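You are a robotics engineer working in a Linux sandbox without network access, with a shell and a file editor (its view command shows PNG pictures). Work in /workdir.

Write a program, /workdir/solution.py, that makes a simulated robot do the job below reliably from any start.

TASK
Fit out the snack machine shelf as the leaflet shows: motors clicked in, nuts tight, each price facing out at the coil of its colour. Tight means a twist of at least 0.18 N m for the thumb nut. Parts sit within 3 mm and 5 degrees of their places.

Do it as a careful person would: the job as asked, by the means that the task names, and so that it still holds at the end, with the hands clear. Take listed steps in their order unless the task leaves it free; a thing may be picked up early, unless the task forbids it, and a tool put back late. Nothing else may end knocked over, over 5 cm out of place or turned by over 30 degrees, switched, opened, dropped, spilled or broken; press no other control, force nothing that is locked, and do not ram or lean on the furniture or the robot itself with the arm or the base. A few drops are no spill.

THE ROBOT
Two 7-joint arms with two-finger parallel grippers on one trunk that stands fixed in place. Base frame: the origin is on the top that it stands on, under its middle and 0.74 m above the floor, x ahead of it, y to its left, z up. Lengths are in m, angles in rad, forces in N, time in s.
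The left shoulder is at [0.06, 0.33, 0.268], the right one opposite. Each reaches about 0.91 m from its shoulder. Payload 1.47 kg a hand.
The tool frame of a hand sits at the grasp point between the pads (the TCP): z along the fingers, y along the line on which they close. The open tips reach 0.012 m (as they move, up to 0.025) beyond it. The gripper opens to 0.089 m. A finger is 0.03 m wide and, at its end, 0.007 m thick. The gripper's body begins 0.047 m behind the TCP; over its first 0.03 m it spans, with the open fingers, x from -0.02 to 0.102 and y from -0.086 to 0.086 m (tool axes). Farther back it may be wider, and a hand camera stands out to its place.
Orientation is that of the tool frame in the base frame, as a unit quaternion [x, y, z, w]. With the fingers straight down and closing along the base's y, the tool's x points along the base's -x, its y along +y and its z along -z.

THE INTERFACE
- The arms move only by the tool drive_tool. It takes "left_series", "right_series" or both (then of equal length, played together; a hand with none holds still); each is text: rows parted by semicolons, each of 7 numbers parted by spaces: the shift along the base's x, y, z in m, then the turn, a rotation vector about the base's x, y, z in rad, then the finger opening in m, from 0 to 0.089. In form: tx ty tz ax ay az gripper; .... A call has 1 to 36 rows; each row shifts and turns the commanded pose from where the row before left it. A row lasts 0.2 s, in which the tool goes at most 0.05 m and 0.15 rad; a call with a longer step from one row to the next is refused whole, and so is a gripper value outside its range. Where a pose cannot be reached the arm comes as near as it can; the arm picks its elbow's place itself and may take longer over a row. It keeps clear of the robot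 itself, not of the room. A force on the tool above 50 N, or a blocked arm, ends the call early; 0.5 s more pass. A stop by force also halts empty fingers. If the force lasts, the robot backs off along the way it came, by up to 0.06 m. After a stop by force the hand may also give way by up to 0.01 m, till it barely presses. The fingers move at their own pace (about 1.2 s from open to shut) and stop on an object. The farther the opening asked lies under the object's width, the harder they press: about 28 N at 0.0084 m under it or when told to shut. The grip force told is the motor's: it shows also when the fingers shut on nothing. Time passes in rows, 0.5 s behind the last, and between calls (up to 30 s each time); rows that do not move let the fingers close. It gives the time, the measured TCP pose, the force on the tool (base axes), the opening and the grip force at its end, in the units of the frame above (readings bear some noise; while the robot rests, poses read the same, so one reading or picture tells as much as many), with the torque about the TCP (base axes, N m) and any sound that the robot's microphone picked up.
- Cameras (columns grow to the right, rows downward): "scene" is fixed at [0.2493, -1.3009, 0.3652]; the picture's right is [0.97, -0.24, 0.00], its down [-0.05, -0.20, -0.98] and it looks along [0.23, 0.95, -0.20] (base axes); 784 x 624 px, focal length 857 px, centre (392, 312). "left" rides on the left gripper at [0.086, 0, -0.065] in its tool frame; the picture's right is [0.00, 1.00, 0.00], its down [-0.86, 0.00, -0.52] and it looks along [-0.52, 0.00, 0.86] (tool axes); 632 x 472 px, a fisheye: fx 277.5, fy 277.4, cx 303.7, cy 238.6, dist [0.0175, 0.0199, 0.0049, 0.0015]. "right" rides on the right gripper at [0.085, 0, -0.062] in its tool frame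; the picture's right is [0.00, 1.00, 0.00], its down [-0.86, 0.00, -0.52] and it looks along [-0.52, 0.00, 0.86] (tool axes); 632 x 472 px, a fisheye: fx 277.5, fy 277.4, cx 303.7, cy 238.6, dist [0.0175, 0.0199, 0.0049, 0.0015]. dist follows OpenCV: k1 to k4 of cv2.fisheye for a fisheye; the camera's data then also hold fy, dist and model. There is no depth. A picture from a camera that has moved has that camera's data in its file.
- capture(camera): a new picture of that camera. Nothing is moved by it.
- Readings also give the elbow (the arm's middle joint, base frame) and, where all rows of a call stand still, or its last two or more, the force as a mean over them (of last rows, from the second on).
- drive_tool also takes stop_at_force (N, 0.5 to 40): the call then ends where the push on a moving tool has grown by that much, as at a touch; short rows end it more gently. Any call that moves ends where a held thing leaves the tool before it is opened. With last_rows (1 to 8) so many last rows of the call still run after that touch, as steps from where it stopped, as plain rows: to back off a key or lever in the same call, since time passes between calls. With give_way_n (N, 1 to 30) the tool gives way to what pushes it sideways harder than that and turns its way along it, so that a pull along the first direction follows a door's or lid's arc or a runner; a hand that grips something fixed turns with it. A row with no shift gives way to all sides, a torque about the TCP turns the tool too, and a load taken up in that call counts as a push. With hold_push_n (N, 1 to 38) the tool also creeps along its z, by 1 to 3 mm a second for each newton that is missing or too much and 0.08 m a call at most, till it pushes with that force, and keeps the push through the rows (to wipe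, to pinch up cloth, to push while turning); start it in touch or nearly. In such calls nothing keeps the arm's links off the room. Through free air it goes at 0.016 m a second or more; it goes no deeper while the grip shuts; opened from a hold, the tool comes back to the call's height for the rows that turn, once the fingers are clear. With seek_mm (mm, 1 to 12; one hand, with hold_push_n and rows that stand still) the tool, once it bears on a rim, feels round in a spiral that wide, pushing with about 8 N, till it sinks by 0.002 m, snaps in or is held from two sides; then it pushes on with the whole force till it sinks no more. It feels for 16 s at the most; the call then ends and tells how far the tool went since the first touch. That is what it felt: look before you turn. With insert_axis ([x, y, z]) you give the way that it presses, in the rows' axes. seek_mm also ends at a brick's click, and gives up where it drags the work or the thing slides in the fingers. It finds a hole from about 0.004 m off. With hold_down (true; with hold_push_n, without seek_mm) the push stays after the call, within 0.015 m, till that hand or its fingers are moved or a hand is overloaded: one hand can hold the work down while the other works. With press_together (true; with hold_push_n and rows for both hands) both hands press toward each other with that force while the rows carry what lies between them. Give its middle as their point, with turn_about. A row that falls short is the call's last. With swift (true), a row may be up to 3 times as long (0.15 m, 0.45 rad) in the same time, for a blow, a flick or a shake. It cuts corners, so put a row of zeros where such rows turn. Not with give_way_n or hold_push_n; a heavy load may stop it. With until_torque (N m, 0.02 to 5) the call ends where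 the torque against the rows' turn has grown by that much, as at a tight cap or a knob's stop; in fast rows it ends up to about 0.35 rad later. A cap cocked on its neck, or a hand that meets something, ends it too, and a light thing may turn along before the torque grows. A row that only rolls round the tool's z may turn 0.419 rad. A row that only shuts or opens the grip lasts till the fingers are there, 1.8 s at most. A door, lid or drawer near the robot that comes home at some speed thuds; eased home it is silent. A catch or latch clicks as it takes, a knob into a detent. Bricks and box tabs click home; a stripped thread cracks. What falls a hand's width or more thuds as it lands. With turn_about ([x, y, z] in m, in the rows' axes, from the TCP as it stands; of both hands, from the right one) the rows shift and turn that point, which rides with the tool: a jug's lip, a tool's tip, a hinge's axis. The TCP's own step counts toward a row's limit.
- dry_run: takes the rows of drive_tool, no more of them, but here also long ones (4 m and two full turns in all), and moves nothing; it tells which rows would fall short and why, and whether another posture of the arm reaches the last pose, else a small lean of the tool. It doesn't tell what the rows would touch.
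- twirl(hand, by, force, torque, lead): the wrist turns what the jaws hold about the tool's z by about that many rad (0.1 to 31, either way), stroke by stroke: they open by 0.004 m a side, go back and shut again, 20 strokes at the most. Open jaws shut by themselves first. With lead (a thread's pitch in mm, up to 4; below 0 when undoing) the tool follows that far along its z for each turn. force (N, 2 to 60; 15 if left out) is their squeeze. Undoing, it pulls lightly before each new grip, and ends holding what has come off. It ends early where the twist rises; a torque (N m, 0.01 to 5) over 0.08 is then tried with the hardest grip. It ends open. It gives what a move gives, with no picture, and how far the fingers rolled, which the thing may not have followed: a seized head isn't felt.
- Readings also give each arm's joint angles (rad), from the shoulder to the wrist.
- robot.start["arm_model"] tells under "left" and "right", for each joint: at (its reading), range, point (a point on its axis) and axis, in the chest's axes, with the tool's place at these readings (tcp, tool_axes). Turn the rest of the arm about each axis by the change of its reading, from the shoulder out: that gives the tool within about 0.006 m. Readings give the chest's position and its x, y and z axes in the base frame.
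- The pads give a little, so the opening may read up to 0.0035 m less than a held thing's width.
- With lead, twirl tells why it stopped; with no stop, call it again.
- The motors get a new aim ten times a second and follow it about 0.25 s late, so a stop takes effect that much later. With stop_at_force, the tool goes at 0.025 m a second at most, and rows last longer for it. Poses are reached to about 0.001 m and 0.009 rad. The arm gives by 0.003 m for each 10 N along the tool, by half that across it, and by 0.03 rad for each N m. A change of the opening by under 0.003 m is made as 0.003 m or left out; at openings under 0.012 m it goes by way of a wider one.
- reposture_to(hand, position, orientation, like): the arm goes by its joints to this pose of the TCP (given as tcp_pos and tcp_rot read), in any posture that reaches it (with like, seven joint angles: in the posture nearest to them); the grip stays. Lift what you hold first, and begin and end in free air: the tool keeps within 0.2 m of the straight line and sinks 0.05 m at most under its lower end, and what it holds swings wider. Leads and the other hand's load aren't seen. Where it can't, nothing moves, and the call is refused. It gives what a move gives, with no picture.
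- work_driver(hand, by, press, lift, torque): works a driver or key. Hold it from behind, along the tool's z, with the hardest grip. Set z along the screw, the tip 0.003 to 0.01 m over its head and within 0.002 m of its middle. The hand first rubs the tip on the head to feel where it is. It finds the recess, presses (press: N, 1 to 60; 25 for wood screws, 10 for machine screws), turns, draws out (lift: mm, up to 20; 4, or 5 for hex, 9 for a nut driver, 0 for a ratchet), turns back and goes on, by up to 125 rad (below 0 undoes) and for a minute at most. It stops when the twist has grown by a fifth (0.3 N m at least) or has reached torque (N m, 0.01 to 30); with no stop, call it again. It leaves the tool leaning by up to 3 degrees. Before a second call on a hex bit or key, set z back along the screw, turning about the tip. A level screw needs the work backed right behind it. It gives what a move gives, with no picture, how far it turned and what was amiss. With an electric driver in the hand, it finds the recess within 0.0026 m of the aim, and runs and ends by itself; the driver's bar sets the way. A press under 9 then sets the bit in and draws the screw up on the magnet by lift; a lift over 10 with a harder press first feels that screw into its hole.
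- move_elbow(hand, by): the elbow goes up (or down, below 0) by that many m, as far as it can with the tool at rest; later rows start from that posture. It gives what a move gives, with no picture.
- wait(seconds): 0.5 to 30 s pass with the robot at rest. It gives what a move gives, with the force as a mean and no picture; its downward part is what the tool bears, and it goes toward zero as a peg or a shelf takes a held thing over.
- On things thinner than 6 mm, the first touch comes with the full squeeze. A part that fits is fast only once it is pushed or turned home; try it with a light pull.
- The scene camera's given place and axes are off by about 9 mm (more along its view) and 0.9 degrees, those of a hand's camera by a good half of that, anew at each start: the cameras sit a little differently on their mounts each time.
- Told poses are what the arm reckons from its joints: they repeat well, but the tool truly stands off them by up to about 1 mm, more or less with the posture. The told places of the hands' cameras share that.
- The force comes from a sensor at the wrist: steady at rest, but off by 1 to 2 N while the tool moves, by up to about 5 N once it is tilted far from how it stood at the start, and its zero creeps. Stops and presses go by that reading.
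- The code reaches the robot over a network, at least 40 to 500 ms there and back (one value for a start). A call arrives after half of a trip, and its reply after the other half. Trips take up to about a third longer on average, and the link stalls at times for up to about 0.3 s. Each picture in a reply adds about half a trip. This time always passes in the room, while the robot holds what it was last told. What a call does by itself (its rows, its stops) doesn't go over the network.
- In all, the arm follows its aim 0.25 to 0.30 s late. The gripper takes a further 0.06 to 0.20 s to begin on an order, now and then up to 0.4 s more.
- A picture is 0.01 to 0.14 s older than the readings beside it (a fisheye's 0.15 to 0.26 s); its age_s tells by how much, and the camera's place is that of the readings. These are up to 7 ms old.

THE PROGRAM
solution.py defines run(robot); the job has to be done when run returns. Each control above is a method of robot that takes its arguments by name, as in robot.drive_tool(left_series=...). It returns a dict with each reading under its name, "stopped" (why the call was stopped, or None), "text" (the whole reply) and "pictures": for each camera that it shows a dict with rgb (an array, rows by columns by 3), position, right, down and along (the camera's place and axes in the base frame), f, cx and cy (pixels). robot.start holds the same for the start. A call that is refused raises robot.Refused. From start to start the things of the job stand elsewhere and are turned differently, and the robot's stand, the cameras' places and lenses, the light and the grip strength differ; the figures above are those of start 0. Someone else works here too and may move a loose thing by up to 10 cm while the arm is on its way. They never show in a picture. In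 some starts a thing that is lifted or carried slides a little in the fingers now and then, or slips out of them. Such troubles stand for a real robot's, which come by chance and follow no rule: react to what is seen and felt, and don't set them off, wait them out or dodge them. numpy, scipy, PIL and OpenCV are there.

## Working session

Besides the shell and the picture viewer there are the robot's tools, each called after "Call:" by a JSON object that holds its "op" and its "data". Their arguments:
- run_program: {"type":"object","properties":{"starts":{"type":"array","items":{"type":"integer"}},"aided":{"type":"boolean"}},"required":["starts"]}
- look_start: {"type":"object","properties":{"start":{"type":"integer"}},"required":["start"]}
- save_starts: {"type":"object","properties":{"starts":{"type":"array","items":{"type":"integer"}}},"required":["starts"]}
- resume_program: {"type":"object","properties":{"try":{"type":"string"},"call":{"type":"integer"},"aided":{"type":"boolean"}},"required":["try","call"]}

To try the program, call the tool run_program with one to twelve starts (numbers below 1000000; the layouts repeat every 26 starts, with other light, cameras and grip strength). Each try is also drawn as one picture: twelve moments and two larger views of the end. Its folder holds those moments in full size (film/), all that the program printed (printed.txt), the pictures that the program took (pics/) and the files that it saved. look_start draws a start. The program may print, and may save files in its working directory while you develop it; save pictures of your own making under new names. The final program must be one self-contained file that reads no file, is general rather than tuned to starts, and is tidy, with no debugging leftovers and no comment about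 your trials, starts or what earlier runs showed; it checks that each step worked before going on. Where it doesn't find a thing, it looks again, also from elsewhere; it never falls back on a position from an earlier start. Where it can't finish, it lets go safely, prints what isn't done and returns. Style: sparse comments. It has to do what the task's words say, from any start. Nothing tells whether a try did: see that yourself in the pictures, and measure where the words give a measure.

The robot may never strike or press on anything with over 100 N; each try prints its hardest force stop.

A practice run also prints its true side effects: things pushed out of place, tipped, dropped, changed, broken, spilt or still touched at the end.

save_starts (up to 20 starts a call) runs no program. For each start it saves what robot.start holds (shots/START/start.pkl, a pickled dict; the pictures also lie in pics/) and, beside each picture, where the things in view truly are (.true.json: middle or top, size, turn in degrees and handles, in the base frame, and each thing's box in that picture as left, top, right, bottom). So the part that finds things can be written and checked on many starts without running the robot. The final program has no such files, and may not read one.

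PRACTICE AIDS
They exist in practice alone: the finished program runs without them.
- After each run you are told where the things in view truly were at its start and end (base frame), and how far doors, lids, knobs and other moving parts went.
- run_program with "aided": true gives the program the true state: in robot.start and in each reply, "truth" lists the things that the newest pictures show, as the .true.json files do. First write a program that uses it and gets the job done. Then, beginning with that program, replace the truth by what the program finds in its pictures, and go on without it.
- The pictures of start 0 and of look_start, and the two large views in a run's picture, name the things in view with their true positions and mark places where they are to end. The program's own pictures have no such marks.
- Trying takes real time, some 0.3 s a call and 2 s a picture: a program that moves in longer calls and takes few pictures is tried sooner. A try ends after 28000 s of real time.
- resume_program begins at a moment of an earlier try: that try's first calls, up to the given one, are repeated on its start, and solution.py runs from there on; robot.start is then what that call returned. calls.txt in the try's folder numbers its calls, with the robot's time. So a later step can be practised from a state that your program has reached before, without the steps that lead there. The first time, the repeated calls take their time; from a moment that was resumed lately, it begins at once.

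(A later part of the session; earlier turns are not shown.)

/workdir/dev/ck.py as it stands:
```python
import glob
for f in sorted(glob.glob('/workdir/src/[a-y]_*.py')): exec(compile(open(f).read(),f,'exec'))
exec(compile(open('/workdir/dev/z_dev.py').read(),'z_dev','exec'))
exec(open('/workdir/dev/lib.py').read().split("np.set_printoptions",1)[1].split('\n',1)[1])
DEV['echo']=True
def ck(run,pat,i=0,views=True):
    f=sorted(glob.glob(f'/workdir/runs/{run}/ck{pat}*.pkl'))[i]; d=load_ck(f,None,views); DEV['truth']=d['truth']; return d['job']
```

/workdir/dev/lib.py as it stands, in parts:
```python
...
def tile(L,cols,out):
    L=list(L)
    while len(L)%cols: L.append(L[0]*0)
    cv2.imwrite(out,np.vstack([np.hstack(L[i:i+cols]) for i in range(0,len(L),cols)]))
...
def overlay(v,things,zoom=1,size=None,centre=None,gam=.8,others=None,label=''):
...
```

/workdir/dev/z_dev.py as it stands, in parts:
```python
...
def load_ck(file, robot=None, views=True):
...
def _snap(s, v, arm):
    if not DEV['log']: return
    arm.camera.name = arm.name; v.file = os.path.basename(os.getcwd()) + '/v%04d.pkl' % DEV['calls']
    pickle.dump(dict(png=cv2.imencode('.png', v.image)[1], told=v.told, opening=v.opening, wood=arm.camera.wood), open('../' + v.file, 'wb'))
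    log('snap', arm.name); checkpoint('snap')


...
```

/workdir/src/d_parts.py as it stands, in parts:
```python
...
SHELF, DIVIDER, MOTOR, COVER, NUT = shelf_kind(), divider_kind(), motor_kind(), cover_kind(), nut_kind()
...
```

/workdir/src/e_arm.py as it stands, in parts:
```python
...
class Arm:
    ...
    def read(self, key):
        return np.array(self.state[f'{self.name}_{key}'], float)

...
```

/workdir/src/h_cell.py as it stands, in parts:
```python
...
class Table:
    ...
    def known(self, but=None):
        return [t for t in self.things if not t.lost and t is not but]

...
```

```bash
cd /workdir; sed -n '/ATTEMPT 0/,$p' runs/017_start20/log.txt | grep -v snap | cut -c1-170 | grep -v "  \. " | grep -v gauge_shelf | head -64 | tail -52; grep -A8 -m1 "^1[0-9]* .*ATTEMPT 3" runs/017_start20/log.txt | cut -c1-150 | head -0; tail -12 runs/017_start20/log.txt | cut -c1-220
```

```text
113 t253 c54 refit True divider [-0.0, -0.0, 0.4] [ 0.7 -0.2 -0. ] ERR [1.0, -1.0, -0.0] yaw0 tilt 0/0
121 t273 c54 gauge_load [10.6, -0.2, 5.8] r[-0.6, -3.9, 0.2]
124 t279 c54 lower short 15.2 off [0.6, 2.7, 15.4] r[0.2, -0.1, 0.0]
127 t282 c54 gauge_load [3.3, -0.7, -3.9] r[-0.3, -7.6, 0.1]
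130 t287 c54 lower short 27.8 off [-0.6, 0.5, 27.8] r[-0.1, -0.1, -0.0]
134 t294 c55 gauge_load [-13.0, -0.5, 11.2] r[-0.4, 8.5, -0.5]
137 t300 c55 lower short 12.5 off [0.3, 1.4, 12.6] r[0.5, -0.1, 0.4]
142 t311 c55 gauge_load [0.0, -0.0, 0.0] r[-0.0, -0.0, -0.0]
145 t318 c55 lower short 12.0 off [0.5, 0.0, 12.0] r[0.2, -0.1, 0.1]
148 t336 c55 SNAG in insert it does not go in
148 t336 c55 ATTEMPT 1 divider
153 t347 c55 gauge_load [-2.5, 1.0, -1.8] r[-0.1, -0.5, 0.1]
158 t356 c55 LOSE divider
161 t360 c60 search divider m178 l25 e0.81 c-0.02 x347  ERR [-1.0, -0.0, -0.0] yaw0 tilt 0/0
165 t370 c65 search divider m988 l51 e0.59 c0.64 x767  ERR [-2.0, -0.0, -0.0] yaw0 tilt 0/0
165 t370 c65 PLAN divider final pick left g20 c1.1 gape24 back85 put left g20 c3.1 gape24 back85 lift38
169 t381 c65 refit True divider [-0.0, 0.0, 0.2] [ 0.1  0.3 -0. ] ERR [-2.0, 0.0, -0.0] yaw0 tilt 0/0
177 t401 c66 gauge_load [0.0, -0.0, 0.0] r[0.0, -0.0, -0.0]
180 t409 c66 lower short 0.2 off [-0.2, -0.4, 0.4] r[-0.0, 0.1, -0.2]
185 t415 c66 inspect divider m86 l-1 e0.87 c-0.55 x286  ERR [-2.0, 0.0, -0.0] yaw-0 tilt 0/0 off [ 0.   0.1 -0.1] [0.0, -0.0, -0.2]
185 t415 c66 ATTEMPT 2 motor
185 t415 c66 PLAN motor final pick left g1 c1.4 gape44 back85 put left g1 c3.9 gape44 back85 lift38
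192 t427 c67 refit True motor [0.0, -0.0, -0.1] [-0.2 -0.2 -0. ] ERR [-0.0, -0.0, -0.0] yaw-0 tilt 0/0
198 t442 c67 LOSE motor
198 t442 c67 SNAG in take the grasp missed
198 t442 c67 ATTEMPT 2 motor
202 t449 c69 search motor m518 l193 e0.72 c0.67 x485  ERR [-1.0, -0.0, -0.0] yaw1 tilt 0/0
202 t449 c69 PLAN motor final pick right g0 c1.5 gape44 back85 put right g0 c4.1 gape44 back85 lift38
208 t463 c70 refit True motor [-0.0, 0.0, -0.1] [ 0.3 -0.2  0. ] ERR [-0.0, -0.0, -0.0] yaw0 tilt 0/0
216 t481 c71 gauge_load [0.3, -0.0, 0.1] r[-0.0, -0.1, -0.0]
219 t487 c71 lower short 8.3 off [-0.2, -0.1, 8.2] r[-0.1, -0.2, 0.2]
222 t489 c71 gauge_load [0.1, -0.0, 0.0] r[-0.0, -0.0, 0.0]
225 t495 c71 lower short 8.3 off [-0.4, 0.5, 8.2] r[0.3, 0.3, 0.1]
233 t510 c71 inspect motor m430 l-1 e0.66 c0.60 x419  ERR [-0.0, -1.0, -0.0] yaw-1 tilt 1/0 off [2.3 0.2 0.4] [0.0, -0.8, -0.6]
233 t510 c71 ATTEMPT 3 motor
233 t510 c72 PLAN motor rest pick right g38 c0.2 gape64 back85 put right g38 c16.5 gape64 back85 lift14
237 t517 c72 refit True motor [-0.0, 0.0, 0.1] [ 0.3  0.1 -0. ] ERR [-1.0, -0.0, -1.0] yaw0 tilt 90/90
245 t534 c73 gauge_load [0.1, 0.0, 0.1] r[0.0, -0.1, 0.0]
250 t543 c73 ATTEMPT 3 motor
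250 t543 c79 PLAN motor rest pick left g92 c1.9 gape64 back85 put left g92 c7.9 gape64 back85 lift14
257 t561 c79 refit True motor [0.0, 0.0, 0.1] [ 0.2 -0.2 -0. ] ERR [0.0, -0.0, -1.0] yaw0 tilt 90/90
263 t576 c80 SNAG in bring stopped in row 2 (left hand): the held thing left the tool; the commanded pose is now the measured one
263 t576 c80 ATTEMPT 3 motor
264 t577 c80 LOSE motor
269 t584 c81 search motor m551 l18 e0.77 c0.84 x291  ERR [0.0, 1.0, -1.0] yaw0 tilt 90/90
274 t594 c82 search motor m1160 l19 e0.55 c0.82 x619  ERR [0.0, 0.0, -0.0] yaw0 tilt 90/90
279 t604 c84 search motor m1699 l219 e0.54 c0.76 x1028  ERR [-0.0, 0.0, -1.0] yaw0 tilt 90/90
279 t604 c94 PLAN motor rest pick left g92 c1.9 gape64 back85 put left g92 c8.1 gape64 back85 lift14
284 t625 c95 refit True motor [0.0, -0.0, 0.0] [ 0.2  0.1 -0. ] ERR [0.0, 0.0, -1.0] yaw0 tilt 90/90
291 t639 c95   ! reposture_to REFUSED it found no way there; nothing moved
293 t643 c95   ! reposture_to REFUSED it found no way there; nothing moved
294 t645 c95 SNAG in bring the arm fell short
325 t705 c105   . drive l 4r  [150.9, -165.0, 150.0] F [0.1, -0.1, -0.9] op 40.0   
325 t706 c105 SNAG in bring the arm fell short
325 t706 c105 ATTEMPT 3 motor
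327 t708 c105   . drive l 4r  [150.9, -165.0, 150.0] F [0.2, -0.1, -0.9] op 40.0   
327 t709 c105 SNAG in bring the arm fell short
327 t709 c105 ATTEMPT 3 motor
329 t711 c105   . drive l 4r  [150.9, -165.0, 150.0] F [0.1, -0.1, -0.8] op 40.0   
329 t712 c105 SNAG in bring the arm fell short
329 t712 c105 ATTEMPT 3 motor
331 t714 c105   . drive l 4r  [150.9, -165.0, 150.0] F [0.1, 0.0, -0.9] op 40.0   
331 t714 c105 SNAG in bring the arm fell short
331 t714 c105 END done 3 MB 231
```

```bash
cd /workdir; L() { awk -v a=$2 -v b=$3 '$1>=a && $1<=b' runs/017_start$1/log.txt | grep -v snap | sed 's/^\([0-9]*\) t[0-9]* c[0-9]* */\1 /' | cut -c1-${4:-190}; }; L 20 193 198; L 20 217 231; L 20 285 297; echo; L 3 72 112 | grep -v gauge_shelf
```

```text
193 . drive l 1r  [264.7, -292.3, 154.6] F [0.1, -0.3, 0.4] op 43.9   
194 . drive l 16r {'stop_at_force': 5} [264.7, -292.2, 94.7] F [0.4, 0.0, 0.4] op 43.9   
195 . drive l 14r {'stop_at_force': 5} [265.5, -291.9, 69.8] F [0.4, -0.3, 0.4] op 43.9   
196 . drive l 1r  [265.5, -292.1, 69.7] F [0.3, -0.1, 0.6] op 0.0   
197 . drive l 1r  [265.5, -292.0, 69.6] F [0.4, -0.1, 0.6] op 43.2   
198 . drive l 6r  [264.8, -292.0, 154.9] F [0.4, -0.4, 0.1] op 43.2   
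198 LOSE motor
198 SNAG in take the grasp missed
198 ATTEMPT 2 motor
217 . drive r 1r  [476.0, -25.8, 114.3] F [-0.9, -0.4, 0.0] op 24.1   
218 . drive r 6r {'stop_at_force': 5} [476.0, -26.1, 94.0] F [-0.4, -0.4, -0.3] op 24.1   
219 . drive r 12r {'stop_at_force': 5} [475.8, -25.7, 84.0] F [-0.7, -0.8, 1.4] op 24.1  stopped in row 9 (right hand): the force on the tool changed by as much as was asked; the commanded p
219 lower short 8.3 off [-0.2, -0.1, 8.2] r[-0.1, -0.2, 0.2]
220 . drive r 3r  [475.8, -25.9, 114.1] F [-0.8, -0.7, 0.0] op 24.1   
222 gauge_load [0.1, -0.0, 0.0] r[-0.0, -0.0, 0.0]
222 gauge_shelf 0.56 [-0.4, 0.2, -0.0] r[0.0, -0.0, 0.1] view [-0.  -0.  -0.1]
223 . drive r 1r  [475.6, -26.0, 113.7] F [-0.9, -0.6, 0.0] op 24.1   
224 . drive r 6r {'stop_at_force': 5} [475.9, -25.9, 93.3] F [-0.6, -0.7, 0.1] op 24.1   
225 . drive r 11r {'stop_at_force': 5} [476.0, -25.7, 84.0] F [-0.9, -1.1, 1.6] op 24.1  stopped in row 8 (right hand): the force on the tool changed by as much as was asked; the commanded p
225 lower short 8.3 off [-0.4, 0.5, 8.2] r[0.3, 0.3, 0.1]
226 . drive r 5r {'hold_push_n': 10, 'seek_mm': 5} [474.7, -27.6, 77.2] F [-0.7, -1.0, 2.3] op 24.1  stopped in row 5 (right hand): it sank and bears again, or is held from two sides; the co
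228 . drive r 1r  [476.0, -27.7, 75.8] F [1.7, 0.5, -2.5] op 24.1   
229 . drive r 1r  [475.4, -27.6, 76.0] F [-0.7, -0.7, 1.0] op 44.5   
230 . drive r 7r  [474.6, -27.5, 160.9] F [-0.8, -0.3, 0.6] op 44.5   
231 . drive r 1r  [474.9, -27.5, 161.3] F [-0.7, -0.4, 1.0] op 50.4   
285 . drive l 1r  [196.2, -59.2, 97.8] F [0.0, 0.1, 0.1] op 63.6   
286 . drive l 16r {'stop_at_force': 5} [184.4, -101.1, 54.2] F [0.3, 0.3, 0.1] op 63.6   
287 . drive l 13r {'stop_at_force': 5} [180.9, -116.9, 38.4] F [0.2, 0.4, 0.0] op 63.6   
288 . drive l 1r  [181.0, -116.8, 38.5] F [0.4, 0.4, 0.3] op 40.0   
289 . drive l 3r  [180.7, -116.6, 50.1] F [0.2, 0.1, -1.3] op 40.0   
290 . drive l 4r  [180.6, -117.3, 140.4] F [0.2, 0.1, -1.0] op 40.0   
291 ! reposture_to REFUSED it found no way there; nothing moved
292 . drive l 12r  [181.8, -166.5, 146.4] F [0.2, -0.4, -0.9] op 40.0   
293 ! reposture_to REFUSED it found no way there; nothing moved
294 . drive l 15r  [178.4, -153.1, 111.3] F [0.1, -0.2, -0.5] op 40.0   
294 SNAG in bring the arm fell short
294 ATTEMPT 3 motor
296 . drive l 3r  [178.4, -153.6, 123.5] F [-0.1, -0.4, -0.6] op 40.0   
297 . drive l 1r  [178.4, -153.0, 147.3] F [0.1, -0.2, -0.6] op 40.0   

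72 . drive r 12r {'stop_at_force': 5} [92.5, 144.0, 66.5] F [0.2, 0.2, 0.4] op 24.0   
73 . drive r 1r  [92.5, 143.9, 66.4] F [0.2, 0.0, 0.4] op 4.0   
74 . drive r 3r  [92.2, 143.6, 78.8] F [0.2, 0.0, -0.1] op 4.0   
75 . drive r 18r  [385.8, -117.1, 101.8] F [-0.2, 0.5, -0.1] op 4.0   
77 gauge_load [9.7, 0.6, 1.6] r[0.5, -16.0, 0.5]
78 . drive r 3r  [378.1, -124.2, 102.4] F [-0.8, 0.6, 0.4] op 4.0   
79 . drive r 3r {'stop_at_force': 8} [377.9, -124.1, 93.5] F [-0.8, 0.9, 0.2] op 4.0   
80 . drive r 18r {'stop_at_force': 8} [379.0, -123.7, 88.8] F [-1.0, 0.1, 0.1] op 4.0  stopped in row 7 (right hand): the force on the tool changed by as much as was asked; the commanded pos
80 lower short 25.4 off [0.2, 0.2, 25.6] r[-0.5, 0.2, -0.4]
81 . drive r 2r  [378.4, -124.2, 101.8] F [-1.4, 1.7, -0.8] op 4.0   
83 gauge_load [0.0, -0.0, 0.0] r[-0.0, -0.0, -0.0]
84 . drive r 1r  [377.5, -124.3, 101.4] F [-1.8, 0.9, 0.2] op 4.0   
85 . drive r 3r {'stop_at_force': 8} [377.9, -124.5, 93.8] F [-2.3, 1.6, 1.0] op 4.0   
86 . drive r 18r {'stop_at_force': 8} [379.5, -122.3, 85.1] F [-0.8, 0.6, 0.0] op 4.0  stopped in row 9 (right hand): the force on the tool changed by as much as was asked; the commanded pos
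86 lower short 21.9 off [-0.3, 1.4, 21.9] r[-0.5, 0.1, 0.1]
87 . drive r 5r {'hold_push_n': 10, 'seek_mm': 5} [379.7, -122.3, 78.7] F [-0.1, 0.8, 0.3] op 4.0  stopped in row 5 (right hand): it sank and bears again, or is held from two sides; the comm
88 . drive r 3r  [380.0, -122.0, 101.4] F [-0.2, -0.1, -0.2] op 4.0   
90 gauge_load [-5.0, -0.4, -0.9] r[-0.5, -0.1, -0.6]
91 . drive r 1r  [381.9, -120.6, 100.9] F [-0.5, -0.1, -0.1] op 4.0   
92 . drive r 3r {'stop_at_force': 8} [382.3, -120.8, 93.8] F [-0.4, -0.4, 0.2] op 4.0   
93 . drive r 18r {'stop_at_force': 8} [381.9, -119.7, 81.7] F [0.2, -0.3, 0.2] op 4.0  stopped in row 11 (right hand): the force on the tool changed by as much as was asked; the commanded po
93 lower short 17.9 off [-0.4, 0.0, 18.0] r[-0.5, -0.2, 0.1]
94 . drive r 5r {'hold_push_n': 10, 'seek_mm': 5} [384.0, -114.3, 81.2] F [-3.7, -1.6, 9.5] op 4.0   z of: [3.665, -3.491]|the right tool went since the first touch: [0.0014, 0.0051, -0.0007
95 . drive r 3r  [384.4, -115.4, 97.6] F [-0.5, -0.5, 0.0] op 4.0   
95 SNAG in insert the arm fell short
95 ATTEMPT 0 divider
97 . drive r 3r  [384.1, -115.4, 109.7] F [-0.3, 0.1, -0.1] op 4.0   
98 . drive r 19r  [92.3, 144.5, 111.5] F [0.2, 0.1, 0.4] op 4.0   
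98 SNAG in bring the arm fell short
98 ATTEMPT 0 divider
100 . drive r 3r  [92.4, 144.2, 123.4] F [-0.2, 0.2, -0.4] op 4.0   
101 . drive r 5r  [92.3, 143.4, 102.0] F [0.1, 0.3, -0.5] op 4.0   
103 gauge_load [-0.0, 0.0, -0.0] r[0.0, 0.0, -0.0]
104 . drive r 7r {'stop_at_force': 3} [87.4, 142.1, 90.8] F [-0.3, -0.3, -0.3] op 4.0  stopped in row 5 (right hand): the force on the tool changed by as much as was asked; the commanded pos
105 . drive r 1r  [87.5, 142.2, 90.8] F [-0.3, 0.0, 0.2] op 24.0   
106 . drive r 8r  [66.4, 131.4, 173.1] F [-0.3, 0.0, 0.0] op 24.0   
107 . drive r 1r  [66.5, 131.4, 172.9] F [-0.3, 0.1, 0.3] op 49.9   
107 LOSE divider
108 ! reposture_to REFUSED it found no way there; nothing moved
109 . drive r 7r  [83.3, 135.6, 173.7] F [-0.3, 0.7, 0.6] op 88.8  stopped in row 4 (left hand): the arm was blocked (arm near the other arm); the commanded pose is now the meas 
109 SNAG in find_lost stopped in row 4 (left hand): the arm was blocked (arm near the other arm); the commanded pose is now the measured one
109 ATTEMPT 0 divider
110 . repos r 1r  [92.0, 144.9, 168.0] F [0.1, 0.3, 0.2] op 88.8   
111 . drive r 2r  [92.1, 144.8, 168.0] F [0.1, 0.4, -0.2] op 88.8   
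```

```bash
cd /workdir; cat > /tmp/t.py <<'EOF'
exec(open('/workdir/dev/ck.py').read())
L=[]
for run,c in (('017_start6','0372'),('017_start3','0388'),('017_start5','0419'),('017_start3','0077'),('017_start6','0339'),('017_start20','0216')):
    j=ck(run,c+'_snap'); tb=j.table; v=tb.views[-1]; t=v.arm.load
    L.append(overlay(v,[t],1.35,(520,460),(304,215),others=tb.known()))
tile(L,3,'/workdir/v/a.png')
EOF
OMP_NUM_THREADS=1 python3 /tmp/t.py
```

```text
(no output)
```

View /workdir/v/a.png

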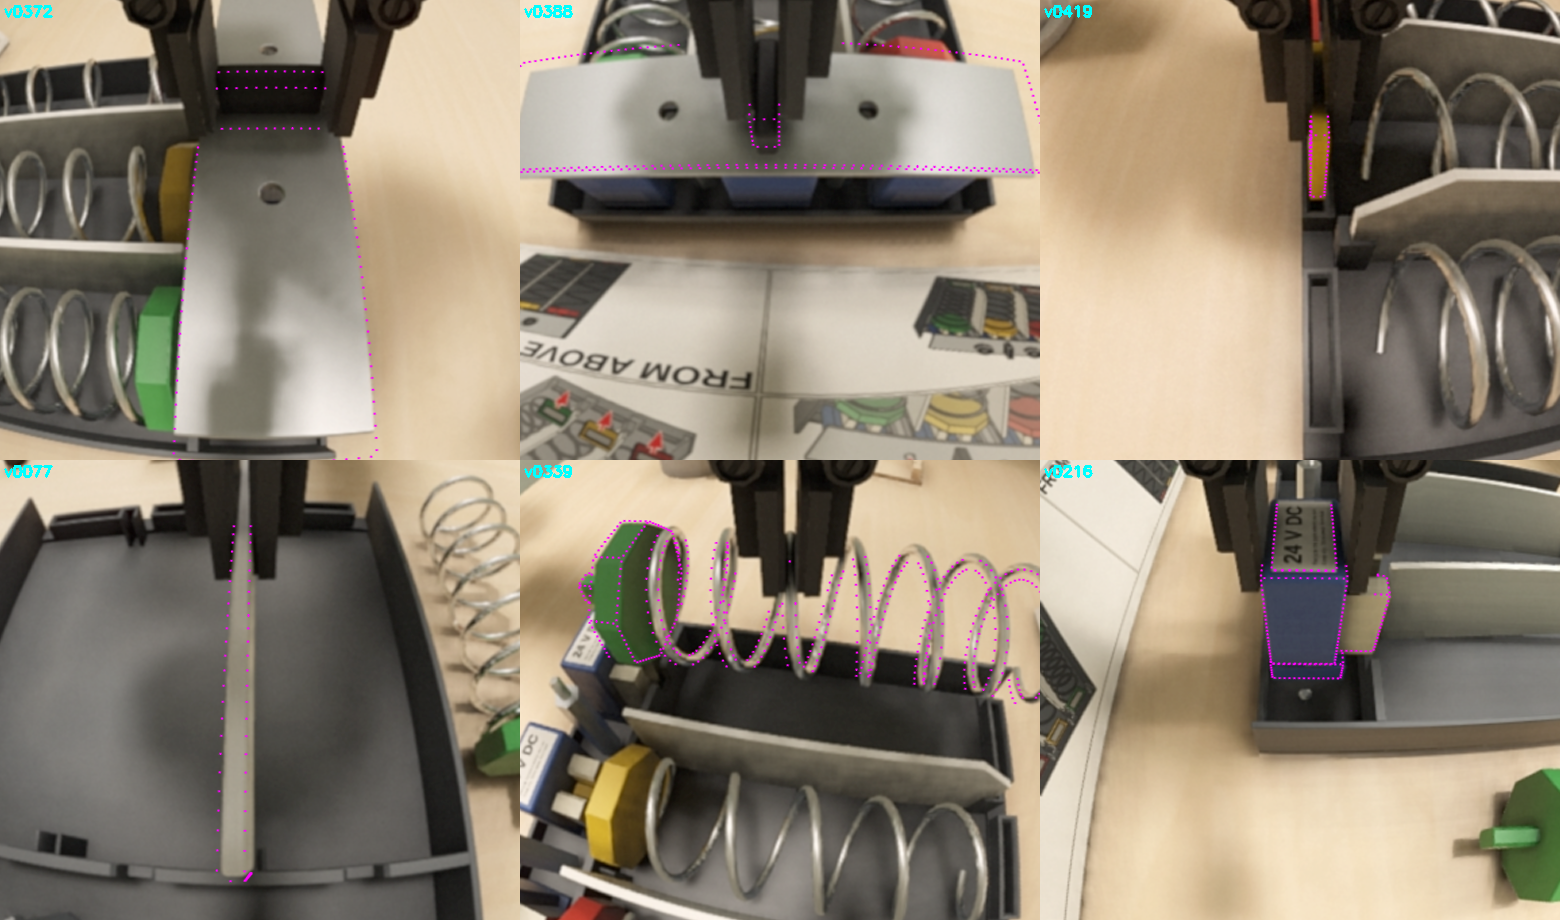

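```bash
cd /workdir; L() { awk -v a=$2 -v b=$3 '$1>=a && $1<=b' runs/017_start$1/log.txt | grep -v snap | sed 's/^\([0-9]*\) t[0-9]* c[0-9]* */\1 /' | cut -c1-${4:-190}; }; grep -h "SNAG\|REFUSED" runs/017_start{3,5,6}/log.txt | cut -c1-110; L 6 355 425 150 | grep -v "gauge_shelf" | grep -v "  *\. drive.*op [0-9.]* *$"; grep -h inspect runs/017_start{3,5,6}/log.txt | sed 's/^\([0-9]*\) t[0-9]* c[0-9]* inspect/\1/; s/l-1//' | cut -c1-150
```

```text
95 t204 c52 SNAG in insert the arm fell short
98 t211 c52 SNAG in bring the arm fell short
108 t225 c52   ! reposture_to REFUSED it found no way there; nothing moved
109 t228 c52 SNAG in find_lost stopped in row 4 (left hand): the arm was blocked (arm near the other arm); the
144 t306 c67 SNAG in size_up the arm fell short
186 t391 c79   ! reposture_to REFUSED it found no way there; nothing moved
225 t472 c91 SNAG in size_up no clear way
226 t483 c99 SNAG in size_up no clear way
278 t595 c115   ! reposture_to REFUSED it found no way there; nothing moved
335 t712 c117 SNAG in let_go the arm fell short
123 t227 c52 SNAG in take the grasp missed
408 t1002 c81 SNAG in size_up something has moved
102 t218 c51 SNAG in size_up no clear way
102 t218 c52 SNAG in size_up no clear way
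102 t218 c54 SNAG in size_up no clear way
186 t386 c70   ! reposture_to REFUSED it found no way there; nothing moved
357 t726 c84 SNAG in take the grasp missed
453 t1182 c92 SNAG in tighten the nut does not get tight
473 t1219 c95 SNAG in bring the arm fell short
475 t1222 c95 SNAG in bring the arm fell short
477 t1226 c95 SNAG in bring the arm fell short
479 t1229 c95 SNAG in bring the arm fell short
481 t1232 c95 SNAG in bring stopped in row 4 (left hand): the held thing left the tool; the commanded pose is 
523 t1306 c108 SNAG in find_lost cannot find the thumb nut
568 t1409 c143 SNAG in find_lost cannot find the thumb nut
594 t1467 c157 SNAG in bring the arm fell short
357 LOSE cover
357 SNAG in take the grasp missed
357 ATTEMPT 8 cover
360 search cover m1290 l1290 e0.57 c0.75 x581  ERR [-6.0, 5.0, -1.0] yaw180 tilt 0/0
360 PLAN cover final pick right g11 c1.6 gape56 back85 put right g11 c3.3 gape56 back85 lift22
361 . repos r 1r  [746.3, -270.0, 119.9] F [-0.7, -0.1, 0.2] op 88.8   
364 refit True cover [0.0, -0.0, 0.0] [ 0.7 -1.4 -0. ] ERR [-5.0, 4.0, -1.0] yaw180 tilt 0/0
372 gauge_load [-0.1, 0.0, 0.0] r[-0.0, -0.1, 0.0]
375 . drive r 12r {'stop_at_force': 8} [363.3, -219.5, 111.9] F [-0.7, -0.2, 1.0] op 35.9  stopped in row 7 (right hand): the force on the tool change
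375 lower short 14.1 off [-0.2, -0.2, 13.9] r[-0.1, 0.3, 0.0]
378 gauge_load [-0.0, 0.0, 0.0] r[-0.0, -0.0, 0.0]
381 . drive r 11r {'stop_at_force': 8} [363.3, -219.1, 111.6] F [-0.4, -0.1, 0.6] op 35.9  stopped in row 6 (right hand): the force on the tool change
381 lower short 13.8 off [-0.1, -0.6, 13.6] r[-0.1, 0.3, -0.1]
382 . drive r 5r {'hold_push_n': 10, 'seek_mm': 5} [359.3, -216.3, 97.2] F [-1.2, 0.1, 1.7] op 35.9  stopped in row 5 (right hand): it sank and bears 
387 inspect cover m1217 l-1 e0.74 c0.63 x537  ERR [-0.0, 1.0, -1.0] yaw180 tilt 0/0 off [-0.9  0.2  0.2] [-0.0, -0.0, 0.1]
387 ATTEMPT 9 thumb nut
387 PLAN thumb nut final pick right g0 c0.2 gape44 back85 put right g0 c1.1 gape44 back85 lift18
388 . repos r 1r  [457.3, -449.1, 115.9] F [-0.6, 0.1, 1.0] op 56.4   
391 refit True thumb nut [-0.0, -0.0, 0.0] [-0.4  0.2 -0. ] ERR [0.0, 1.0, -0.0] yaw112 tilt 0/0
399 gauge_load [-0.0, -0.0, 0.0] r[0.0, 0.0, 0.0]
402 . drive r 9r {'stop_at_force': 3} [390.3, -243.0, 105.0] F [0.0, 0.1, 0.9] op 24.0  stopped in row 9 (right hand): the force on the tool changed b
402 lower short 0.3 off [0.5, -0.5, 0.2] r[0.3, 0.0, -90.1]
403 . twirl r 1r  [390.8, -243.2, 101.4] F [-1.0, -0.2, 0.1] op 37.3   , 0.251, 0.682, 3.056]|right_elbow: [0.0371, -0.288, 0.5619]|chest position: [-
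404 . twirl r 1r  [391.0, -242.9, 99.1] F [-1.2, 0.1, -0.1] op 37.3   6, 0.49, 0.735, 3.065]|right_elbow: [0.027, -0.2391, 0.5489]|chest position: [-0
405 . twirl r 1r  [391.0, -243.1, 98.9] F [-1.3, -0.1, 0.6] op 37.3  the twist at the wrist rose to the torque asked for |chest position: [-0.0001, 0.
410 inspect thumb nut m214 l-1 e0.68 c0.81 x101  ERR [0.0, 1.0, -1.0] yaw-154 tilt 2/0 off [ 0.6 -0.3 -0.8] [1.5, 0.4, -4.5]
410 ATTEMPT 10 thumb nut
410 PLAN thumb nut rest pick right g200 c1.4 gape44 back85 put right g200 c4.8 gape44 back85 lift14
411 . repos r 1r  [757.9, -438.2, 106.9] F [-0.8, 0.1, 0.6] op 50.5   
414 refit True thumb nut [0.0, -0.0, -0.7] [-1.3 -0.6  0. ] ERR [-0.0, 1.0, 0.0] yaw-130 tilt 0/0
422 gauge_load [6.3, 0.9, -6.6] r[-0.5, -14.8, -0.6]
424 . drive r 9r {'stop_at_force': 3} [588.6, -267.9, 34.8] F [-1.2, 0.6, 0.9] op 24.0  stopped in row 6 (right hand): the force on the tool changed b
142 divider m188  e0.79 c0.22 x306  ERR [-1.0, -1.0, -0.0] yaw-0 tilt 0/0 off [-0.   0.   0.1] [0.1, -0.0, 0.1]
173 divider m175  e0.88 c0.00 x289  ERR [-0.0, -1.0, -0.0] yaw-0 tilt 0/0 off [-0.   0.   0.1] [0.0, -0.1, 0.1]
223 motor m367  e0.55 c0.52 x421  ERR [0.0, -0.0, -0.0] yaw-1 tilt 0/0 off [-0.4  0.2  0.4] [-0.3, -0.2, -0.1]
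267 motor m340  e0.61 c0.50 x370  ERR [0.0, -0.0, -0.0] yaw-0 tilt 0/0 off [-0.3  0.2  0.5] [-0.2, -0.4, 0.1]
311 motor m390  e0.61 c0.55 x404  ERR [-0.0, -0.0, -0.0] yaw-0 tilt 0/0 off [0.2 0.3 0.5] [-0.2, 0.3, 0.2]
355 yellow coil m460  e0.70 c0.73 x727  ERR [-0.0, -1.0, -1.0] yaw-0 tilt 0/0 off [ 0.7 -0.7  0.2] [-0.1, -0.1, 0.1]
375 green coil m516  e0.66 c0.74 x956  ERR [0.0, -0.0, -0.0] yaw-0 tilt 0/0 off [ 1.  -0.3  0.4] [-0.2, -0.1, 0.1]
410 cover m1115  e0.78 c0.54 x535  ERR [0.0, -0.0, -1.0] yaw0 tilt 1/0 off [-0.7  0.2  0.3] [-0.3, -0.5, 0.5]
433 thumb nut m206  e0.54 c0.82 x100  ERR [1.0, -1.0, 0.0] yaw-77 tilt 1/0 off [ 0.3 -0.3  0.1] [-1.0, 0.2, 1.4]
456 thumb nut m214  e0.62 c0.80 x101  ERR [-0.0, 0.0, -0.0] yaw156 tilt 0/0 off [-0.   0.6 -0.3] [-0.0, -0.0, 0.0]
476 red price tag m121  e0.73 c0.72 x136  ERR [-0.0, 0.0, -0.0] yaw-0 tilt 0/0 off [0.1 0.1 0. ] [-0.0, 0.1, 0.2]
496 yellow price tag m138  e0.64 c0.80 x179  ERR [-1.0, -1.0, -0.0] yaw-0 tilt 0/0 off [ 0.1 -0.5  0.1] [0.2, -0.0, 0.0]
516 green price tag m125  e0.62 c0.79 x135  ERR [-0.0, 0.0, -0.0] yaw-0 tilt 0/0 off [-0.   0.1  0.1] [-0.0, 0.1, 0.2]
93 divider m179  e0.72 c0.31 x307  ERR [-1.0, 0.0, -0.0] yaw-0 tilt 0/0 off [ 0.3 -0.1  0. ] [0.0, 0.1, -0.0]
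113 divider m199  e0.80 c0.22 x324  ERR [-2.0, -2.0, 4.0] yaw0 tilt 1/0 off [ 0.2 -2.6  4.4] [-0.6, 0.2, 0.2]
150 motor m360  e0.60 c0.53 x403  ERR [-1.0, 0.0, -0.0] yaw-0 tilt 0/0 off [-0.4  0.3  0.2] [-0.2, -0.2, -0.1]
210 motor m365  e0.70 c0.50 x368  ERR [-0.0, 0.0, -0.0] yaw0 tilt 0/0 off [0.2 0.3 0.3] [-0.0, -0.0, 0.2]
251 motor m379  e0.70 c0.57 x351  ERR [0.0, 0.0, -0.0] yaw-0 tilt 0/0 off [-0.2  0.2  0.3] [-0.2, -0.1, -0.2]
271 red coil m367  e0.64 c0.85 x603  ERR [-0.0, 1.0, -1.0] yaw-0 tilt 0/0 off [-0.  -0.8  0. ] [-0.0, -0.0, -0.1]
291 yellow coil m405  e0.65 c0.82 x733  ERR [-0.0, 1.0, -1.0] yaw-1 tilt 0/0 off [0.8 0.4 0. ] [0.1, -0.0, 0.4]
311 green coil m420  e0.55 c0.75 x1048  ERR [-0.0, 0.0, -1.0] yaw0 tilt 0/0 off [ 0.3  0.8 -0.1] [0.0, 0.0, 0.2]
331 cover m1217  e0.77 c0.61 x544  ERR [-0.0, -1.0, -1.0] yaw-180 tilt 0/0 off [-0.4  0.   0.2] [0.1, 0.3, -0.1]
354 thumb nut m211  e0.65 c0.82 x101  ERR [-0.0, -1.0, -0.0] yaw-1 tilt 0/0 off [-0.1  0.5 -0.2] [-0.0, 0.0, -0.0]
384 thumb nut m204  e0.61 c0.83 x100  ERR [0.0, -0.0, -0.0] yaw3 tilt 0/0 off [-0.   0.1 -0.1] [-0.0, -0.0, 0.0]
404 red price tag m127  e0.62 c0.75 x178  ERR [-1.0, -1.0, -0.0] yaw0 tilt 0/0 off [-0.2 -0.4  0.1] [0.1, -0.1, 0.2]
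434 yellow price tag m142  e0.69 c0.78 x178  ERR [-1.0, -0.0, -0.0] yaw0 tilt 0/0 off [ 0.  -0.4 -0. ] [0.2, 0.0, -0.0]
454 green price tag m134  e0.62 c0.80 x178  ERR [-1.0, -1.0, -0.0] yaw0 tilt 0/0 off [-0.1 -0.6  0. ] [0.2, -0.0, 0.1]
100 divider m238  e0.93 c0.14 x337  ERR [1.0, 1.0, -0.0] yaw-1 tilt 0/0 off [-0.2  0.1  0.1] [-0.0, -0.2, -0.1]
123 divider m77  e0.86 c-0.71 x260  ERR [1.0, 0.0, -0.0] yaw-0 tilt 0/0 off [-0.1  0.  -0. ] [0.1, 0.1, -0.1]
175 motor m394  e0.65 c0.55 x403  ERR [0.0, 0.0, -0.0] yaw0 tilt 0/0 off [-0.5  0.3  0.3] [-0.1, -0.1, -0.3]
225 motor m398  e0.71 c0.57 x360  ERR [-1.0, 0.0, -0.0] yaw-0 tilt 0/0 off [0.2 0.2 0.5] [0.1, 0.0, 0.3]
268 motor m400  e0.70 c0.59 x356  ERR [0.0, 1.0, -0.0] yaw-1 tilt 0/0 off [-0.1  0.2  0.5] [-0.0, -0.1, -0.1]
297 red coil m419  e0.62 c0.84 x691  ERR [-1.0, 1.0, -1.0] yaw0 tilt 0/0 off [-0.8 -0.1 -0.1] [-0.1, -0.0, -0.4]
320 yellow coil m447  e0.69 c0.78 x730  ERR [-1.0, 0.0, -1.0] yaw0 tilt 0/0 off [-0.4  0.2  0. ] [0.1, 0.0, -0.5]
347 green coil m444  e0.63 c0.67 x941  ERR [-2.0, 1.0, -1.0] yaw-0 tilt 2/0 off [ 3.6 -0.6  0.3] [-0.7, 1.8, 1.3]
387 cover m1217  e0.74 c0.63 x537  ERR [-0.0, 1.0, -1.0] yaw180 tilt 0/0 off [-0.9  0.2  0.2] [-0.0, -0.0, 0.1]
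410 thumb nut m214  e0.68 c0.81 x101  ERR [0.0, 1.0, -1.0] yaw-154 tilt 2/0 off [ 0.6 -0.3 -0.8] [1.5, 0.4, -4.5]
```

```bash
cd /workdir; L() { awk -v a=$2 -v b=$3 '$1>=a && $1<=b' runs/017_start$1/log.txt | grep -v snap | sed 's/^\([0-9]*\) t[0-9]* c[0-9]* */\1 /' | cut -c1-${4:-190}; }; L 6 424 482 140 | grep -v "gauge_shelf" ; cat > /tmp/t.py <<'EOF'
exec(open('/workdir/dev/ck.py').read())
L=[]
for run,c in (('017_start6','0422'),('017_start6','0360'),('017_start6','0364')):
    j=ck(run,c+'_snap'); tb=j.table; v=tb.views[-1]; t=v.arm.load or [t for t in tb.parts if t.kind is COVER][0]
    L.append(overlay(v,[t],1.35 if c!='0422' else 2.5,(520,460),(304,215),others=tb.known()))
for f in sorted(glob.glob('/workdir/runs/017_start6/ck04[345]*_snap.pkl'))[:3]:
    j=load_ck(f)['job']; tb=j.table; v=tb.views[-1]; L.append(overlay(v,[t for t in tb.parts if t.kind is NUT],2.5,(520,460),(304,215),others=tb.known()))
tile(L,3,'/workdir/v/a.png')
EOF
OMP_NUM_THREADS=1 python3 /tmp/t.py
```

```text
424 . drive r 9r {'stop_at_force': 3} [588.6, -267.9, 34.8] F [-1.2, 0.6, 0.9] op 24.0  stopped in row 6 (right hand): the force on the tool
425 . drive r 1r  [588.7, -267.9, 34.7] F [-1.0, 0.1, 0.3] op 44.3   
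426 . drive r 8r  [606.8, -281.0, 116.9] F [-0.7, -0.1, 0.4] op 44.3   
427 . drive r 1r  [606.8, -280.7, 116.8] F [-0.9, 0.3, 0.4] op 50.5   
427 LOSE thumb nut
427 ATTEMPT 10 thumb nut
428 . drive r 7r  [604.5, -281.6, 167.8] F [-1.0, 0.0, 0.7] op 88.8   
430 search thumb nut m141 l4 e0.67 c0.58 x100  ERR [1.0, 0.0, -0.0] yaw-121 tilt 0/0
431 . repos r 1r  [591.8, -269.1, 143.1] F [-1.0, -0.2, 0.5] op 88.8   
432 . drive r 2r  [591.9, -269.1, 143.2] F [-0.9, -0.1, 0.5] op 88.8   
434 search thumb nut m280 l82 e0.59 c0.61 x202  ERR [-0.0, 0.0, -0.0] yaw-133 tilt 0/0
434 PLAN thumb nut final pick right g103 c0.1 gape44 back85 put right g103 c1.3 gape44 back85 lift18
435 . repos r 1r  [593.8, -271.6, 117.1] F [-0.6, 0.0, 0.5] op 88.8   
436 . drive r 2r  [593.8, -271.6, 117.0] F [-0.8, -0.1, 0.4] op 50.0   
438 refit True thumb nut [-0.0, 0.0, 0.0] [ 0.2  0.4 -0. ] ERR [-0.0, 1.0, -0.0] yaw-133 tilt 0/0
439 . drive r 1r  [593.7, -271.6, 117.0] F [-0.8, 0.1, 0.5] op 44.0   
440 . drive r 16r {'stop_at_force': 5} [593.5, -271.1, 55.0] F [-0.8, 0.1, 0.5] op 44.0   
441 . drive r 12r {'stop_at_force': 5} [593.8, -271.1, 31.7] F [-0.9, 0.0, 0.3] op 44.0   
442 . drive r 1r  [594.0, -271.1, 32.0] F [-1.0, 0.0, 0.5] op 25.9   
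443 . drive r 3r  [594.4, -271.0, 43.6] F [-1.0, 0.1, 0.0] op 25.9   
444 . drive r 13r  [336.0, -196.2, 116.6] F [-1.0, -0.3, 0.3] op 25.9   
446 gauge_load [-0.0, 0.0, -0.0] r[0.0, 0.0, -0.0]
447 . drive r 1r  [335.1, -195.0, 116.9] F [-0.9, -0.1, 0.0] op 25.9   
448 . drive r 2r {'stop_at_force': 3} [336.1, -196.1, 116.8] F [-0.7, -0.1, 0.3] op 25.9   
449 . drive r 9r {'stop_at_force': 3} [335.8, -195.0, 105.5] F [-0.8, -0.3, 0.8] op 25.9  stopped in row 9 (right hand): the force on the to
449 lower short 0.7 off [0.3, -0.1, 0.5] r[0.5, -0.1, 0.1]
450 . twirl r 1r  [336.0, -195.0, 102.0] F [-0.7, -0.1, 0.7] op 38.9   56, 0.555, 0.803, 3.044]|right_elbow: [-0.03, -0.2491, 0.54]|chest po
451 . twirl r 1r  [336.0, -194.2, 109.3] F [-0.6, -0.2, 0.7] op 0.0  the grip shut on nothing w: [0.001, -0.3283, 0.5601]|chest position: [-
452 . twirl r 1r  [336.1, -194.1, 109.5] F [-0.9, -0.2, 0.7] op 0.0  the jaws are shut, and hold nothing , -0.3281, 0.5602]|chest position: 
453 . twirl r 1r  [336.1, -194.1, 109.5] F [-0.8, -0.2, 0.8] op 0.0  the jaws are shut, and hold nothing , -0.3281, 0.5602]|chest position: 
453 SNAG in tighten the nut does not get tight
453 ATTEMPT 10 thumb nut
454 LOSE thumb nut
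455 . drive r 2r  [335.8, -194.3, 140.0] F [-0.8, -0.1, 0.9] op 43.2   
456 . drive r 7r  [334.9, -188.3, 167.8] F [-0.8, -0.3, 0.7] op 88.8   
458 search thumb nut m206 l29 e0.69 c0.70 x98  ERR [-0.0, 0.0, -1.0] yaw-174 tilt 0/0
459 . repos r 1r  [343.6, -176.0, 156.1] F [-0.9, -0.4, 0.6] op 88.8   
460 . drive r 2r  [343.7, -176.0, 156.2] F [-0.9, -0.4, 0.7] op 88.8   
462 search thumb nut m439 l122 e0.60 c0.78 x198  ERR [-0.0, 0.0, -1.0] yaw-175 tilt 0/0
462 PLAN thumb nut final pick left g102 c0.1 gape44 back85 put left g102 c0.2 gape44 back85 lift18
463 . repos r 1r  [243.5, -514.1, 330.4] F [-0.8, -0.2, 0.8] op 88.8   
464 . drive r 2r  [243.6, -514.0, 330.4] F [-0.9, -0.2, 0.8] op 88.8   
465 . repos l 1r  [337.2, -194.6, 183.7] F [-0.2, -0.2, -0.2] op 50.0   
466 . drive l 2r  [335.6, -195.7, 183.6] F [-0.1, -0.1, -0.1] op 50.0   
468 refit True thumb nut [-0.0, -0.0, 0.1] [ 0.7  0.4 -0. ] ERR [0.0, 1.0, -1.0] yaw-175 tilt 0/0
469 . drive l 1r  [335.8, -196.6, 183.6] F [-0.1, -0.1, -0.2] op 44.0   
470 . drive l 16r {'stop_at_force': 5} [336.2, -195.1, 122.2] F [-0.1, 0.0, 0.1] op 44.0   
471 . drive l 12r {'stop_at_force': 5} [336.2, -196.1, 98.2] F [-0.2, 0.0, 0.0] op 44.0   
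472 . drive l 1r  [336.2, -195.9, 98.2] F [0.1, 0.5, 0.2] op 25.9   
473 . drive l 3r  [334.4, -191.8, 98.4] F [1.1, -0.6, -17.6] op 25.9   
473 SNAG in bring the arm fell short
473 ATTEMPT 10 thumb nut
475 . drive l 3r  [338.5, -191.8, 118.6] F [4.7, 1.9, -20.4] op 26.5   
475 SNAG in bring the arm fell short
475 ATTEMPT 10 thumb nut
477 . drive l 4r  [336.9, -192.7, 129.7] F [3.6, 1.2, -21.2] op 26.5   
477 SNAG in bring the arm fell short
477 ATTEMPT 10 thumb nut
479 . drive l 4r  [334.9, -193.1, 142.0] F [1.6, 0.6, -20.9] op 25.9   
479 SNAG in bring the arm fell short
479 ATTEMPT 10 thumb nut
481 . drive l 4r  [335.9, -196.5, 157.7] F [-0.1, 0.1, -0.2] op 0.0  stopped in row 4 (left hand): the held thing left the tool; the command
481 SNAG in bring stopped in row 4 (left hand): the held thing left the tool; the commanded pose is now the measured one
481 ATTEMPT 10 thumb nut
482 LOSE thumb nut
```

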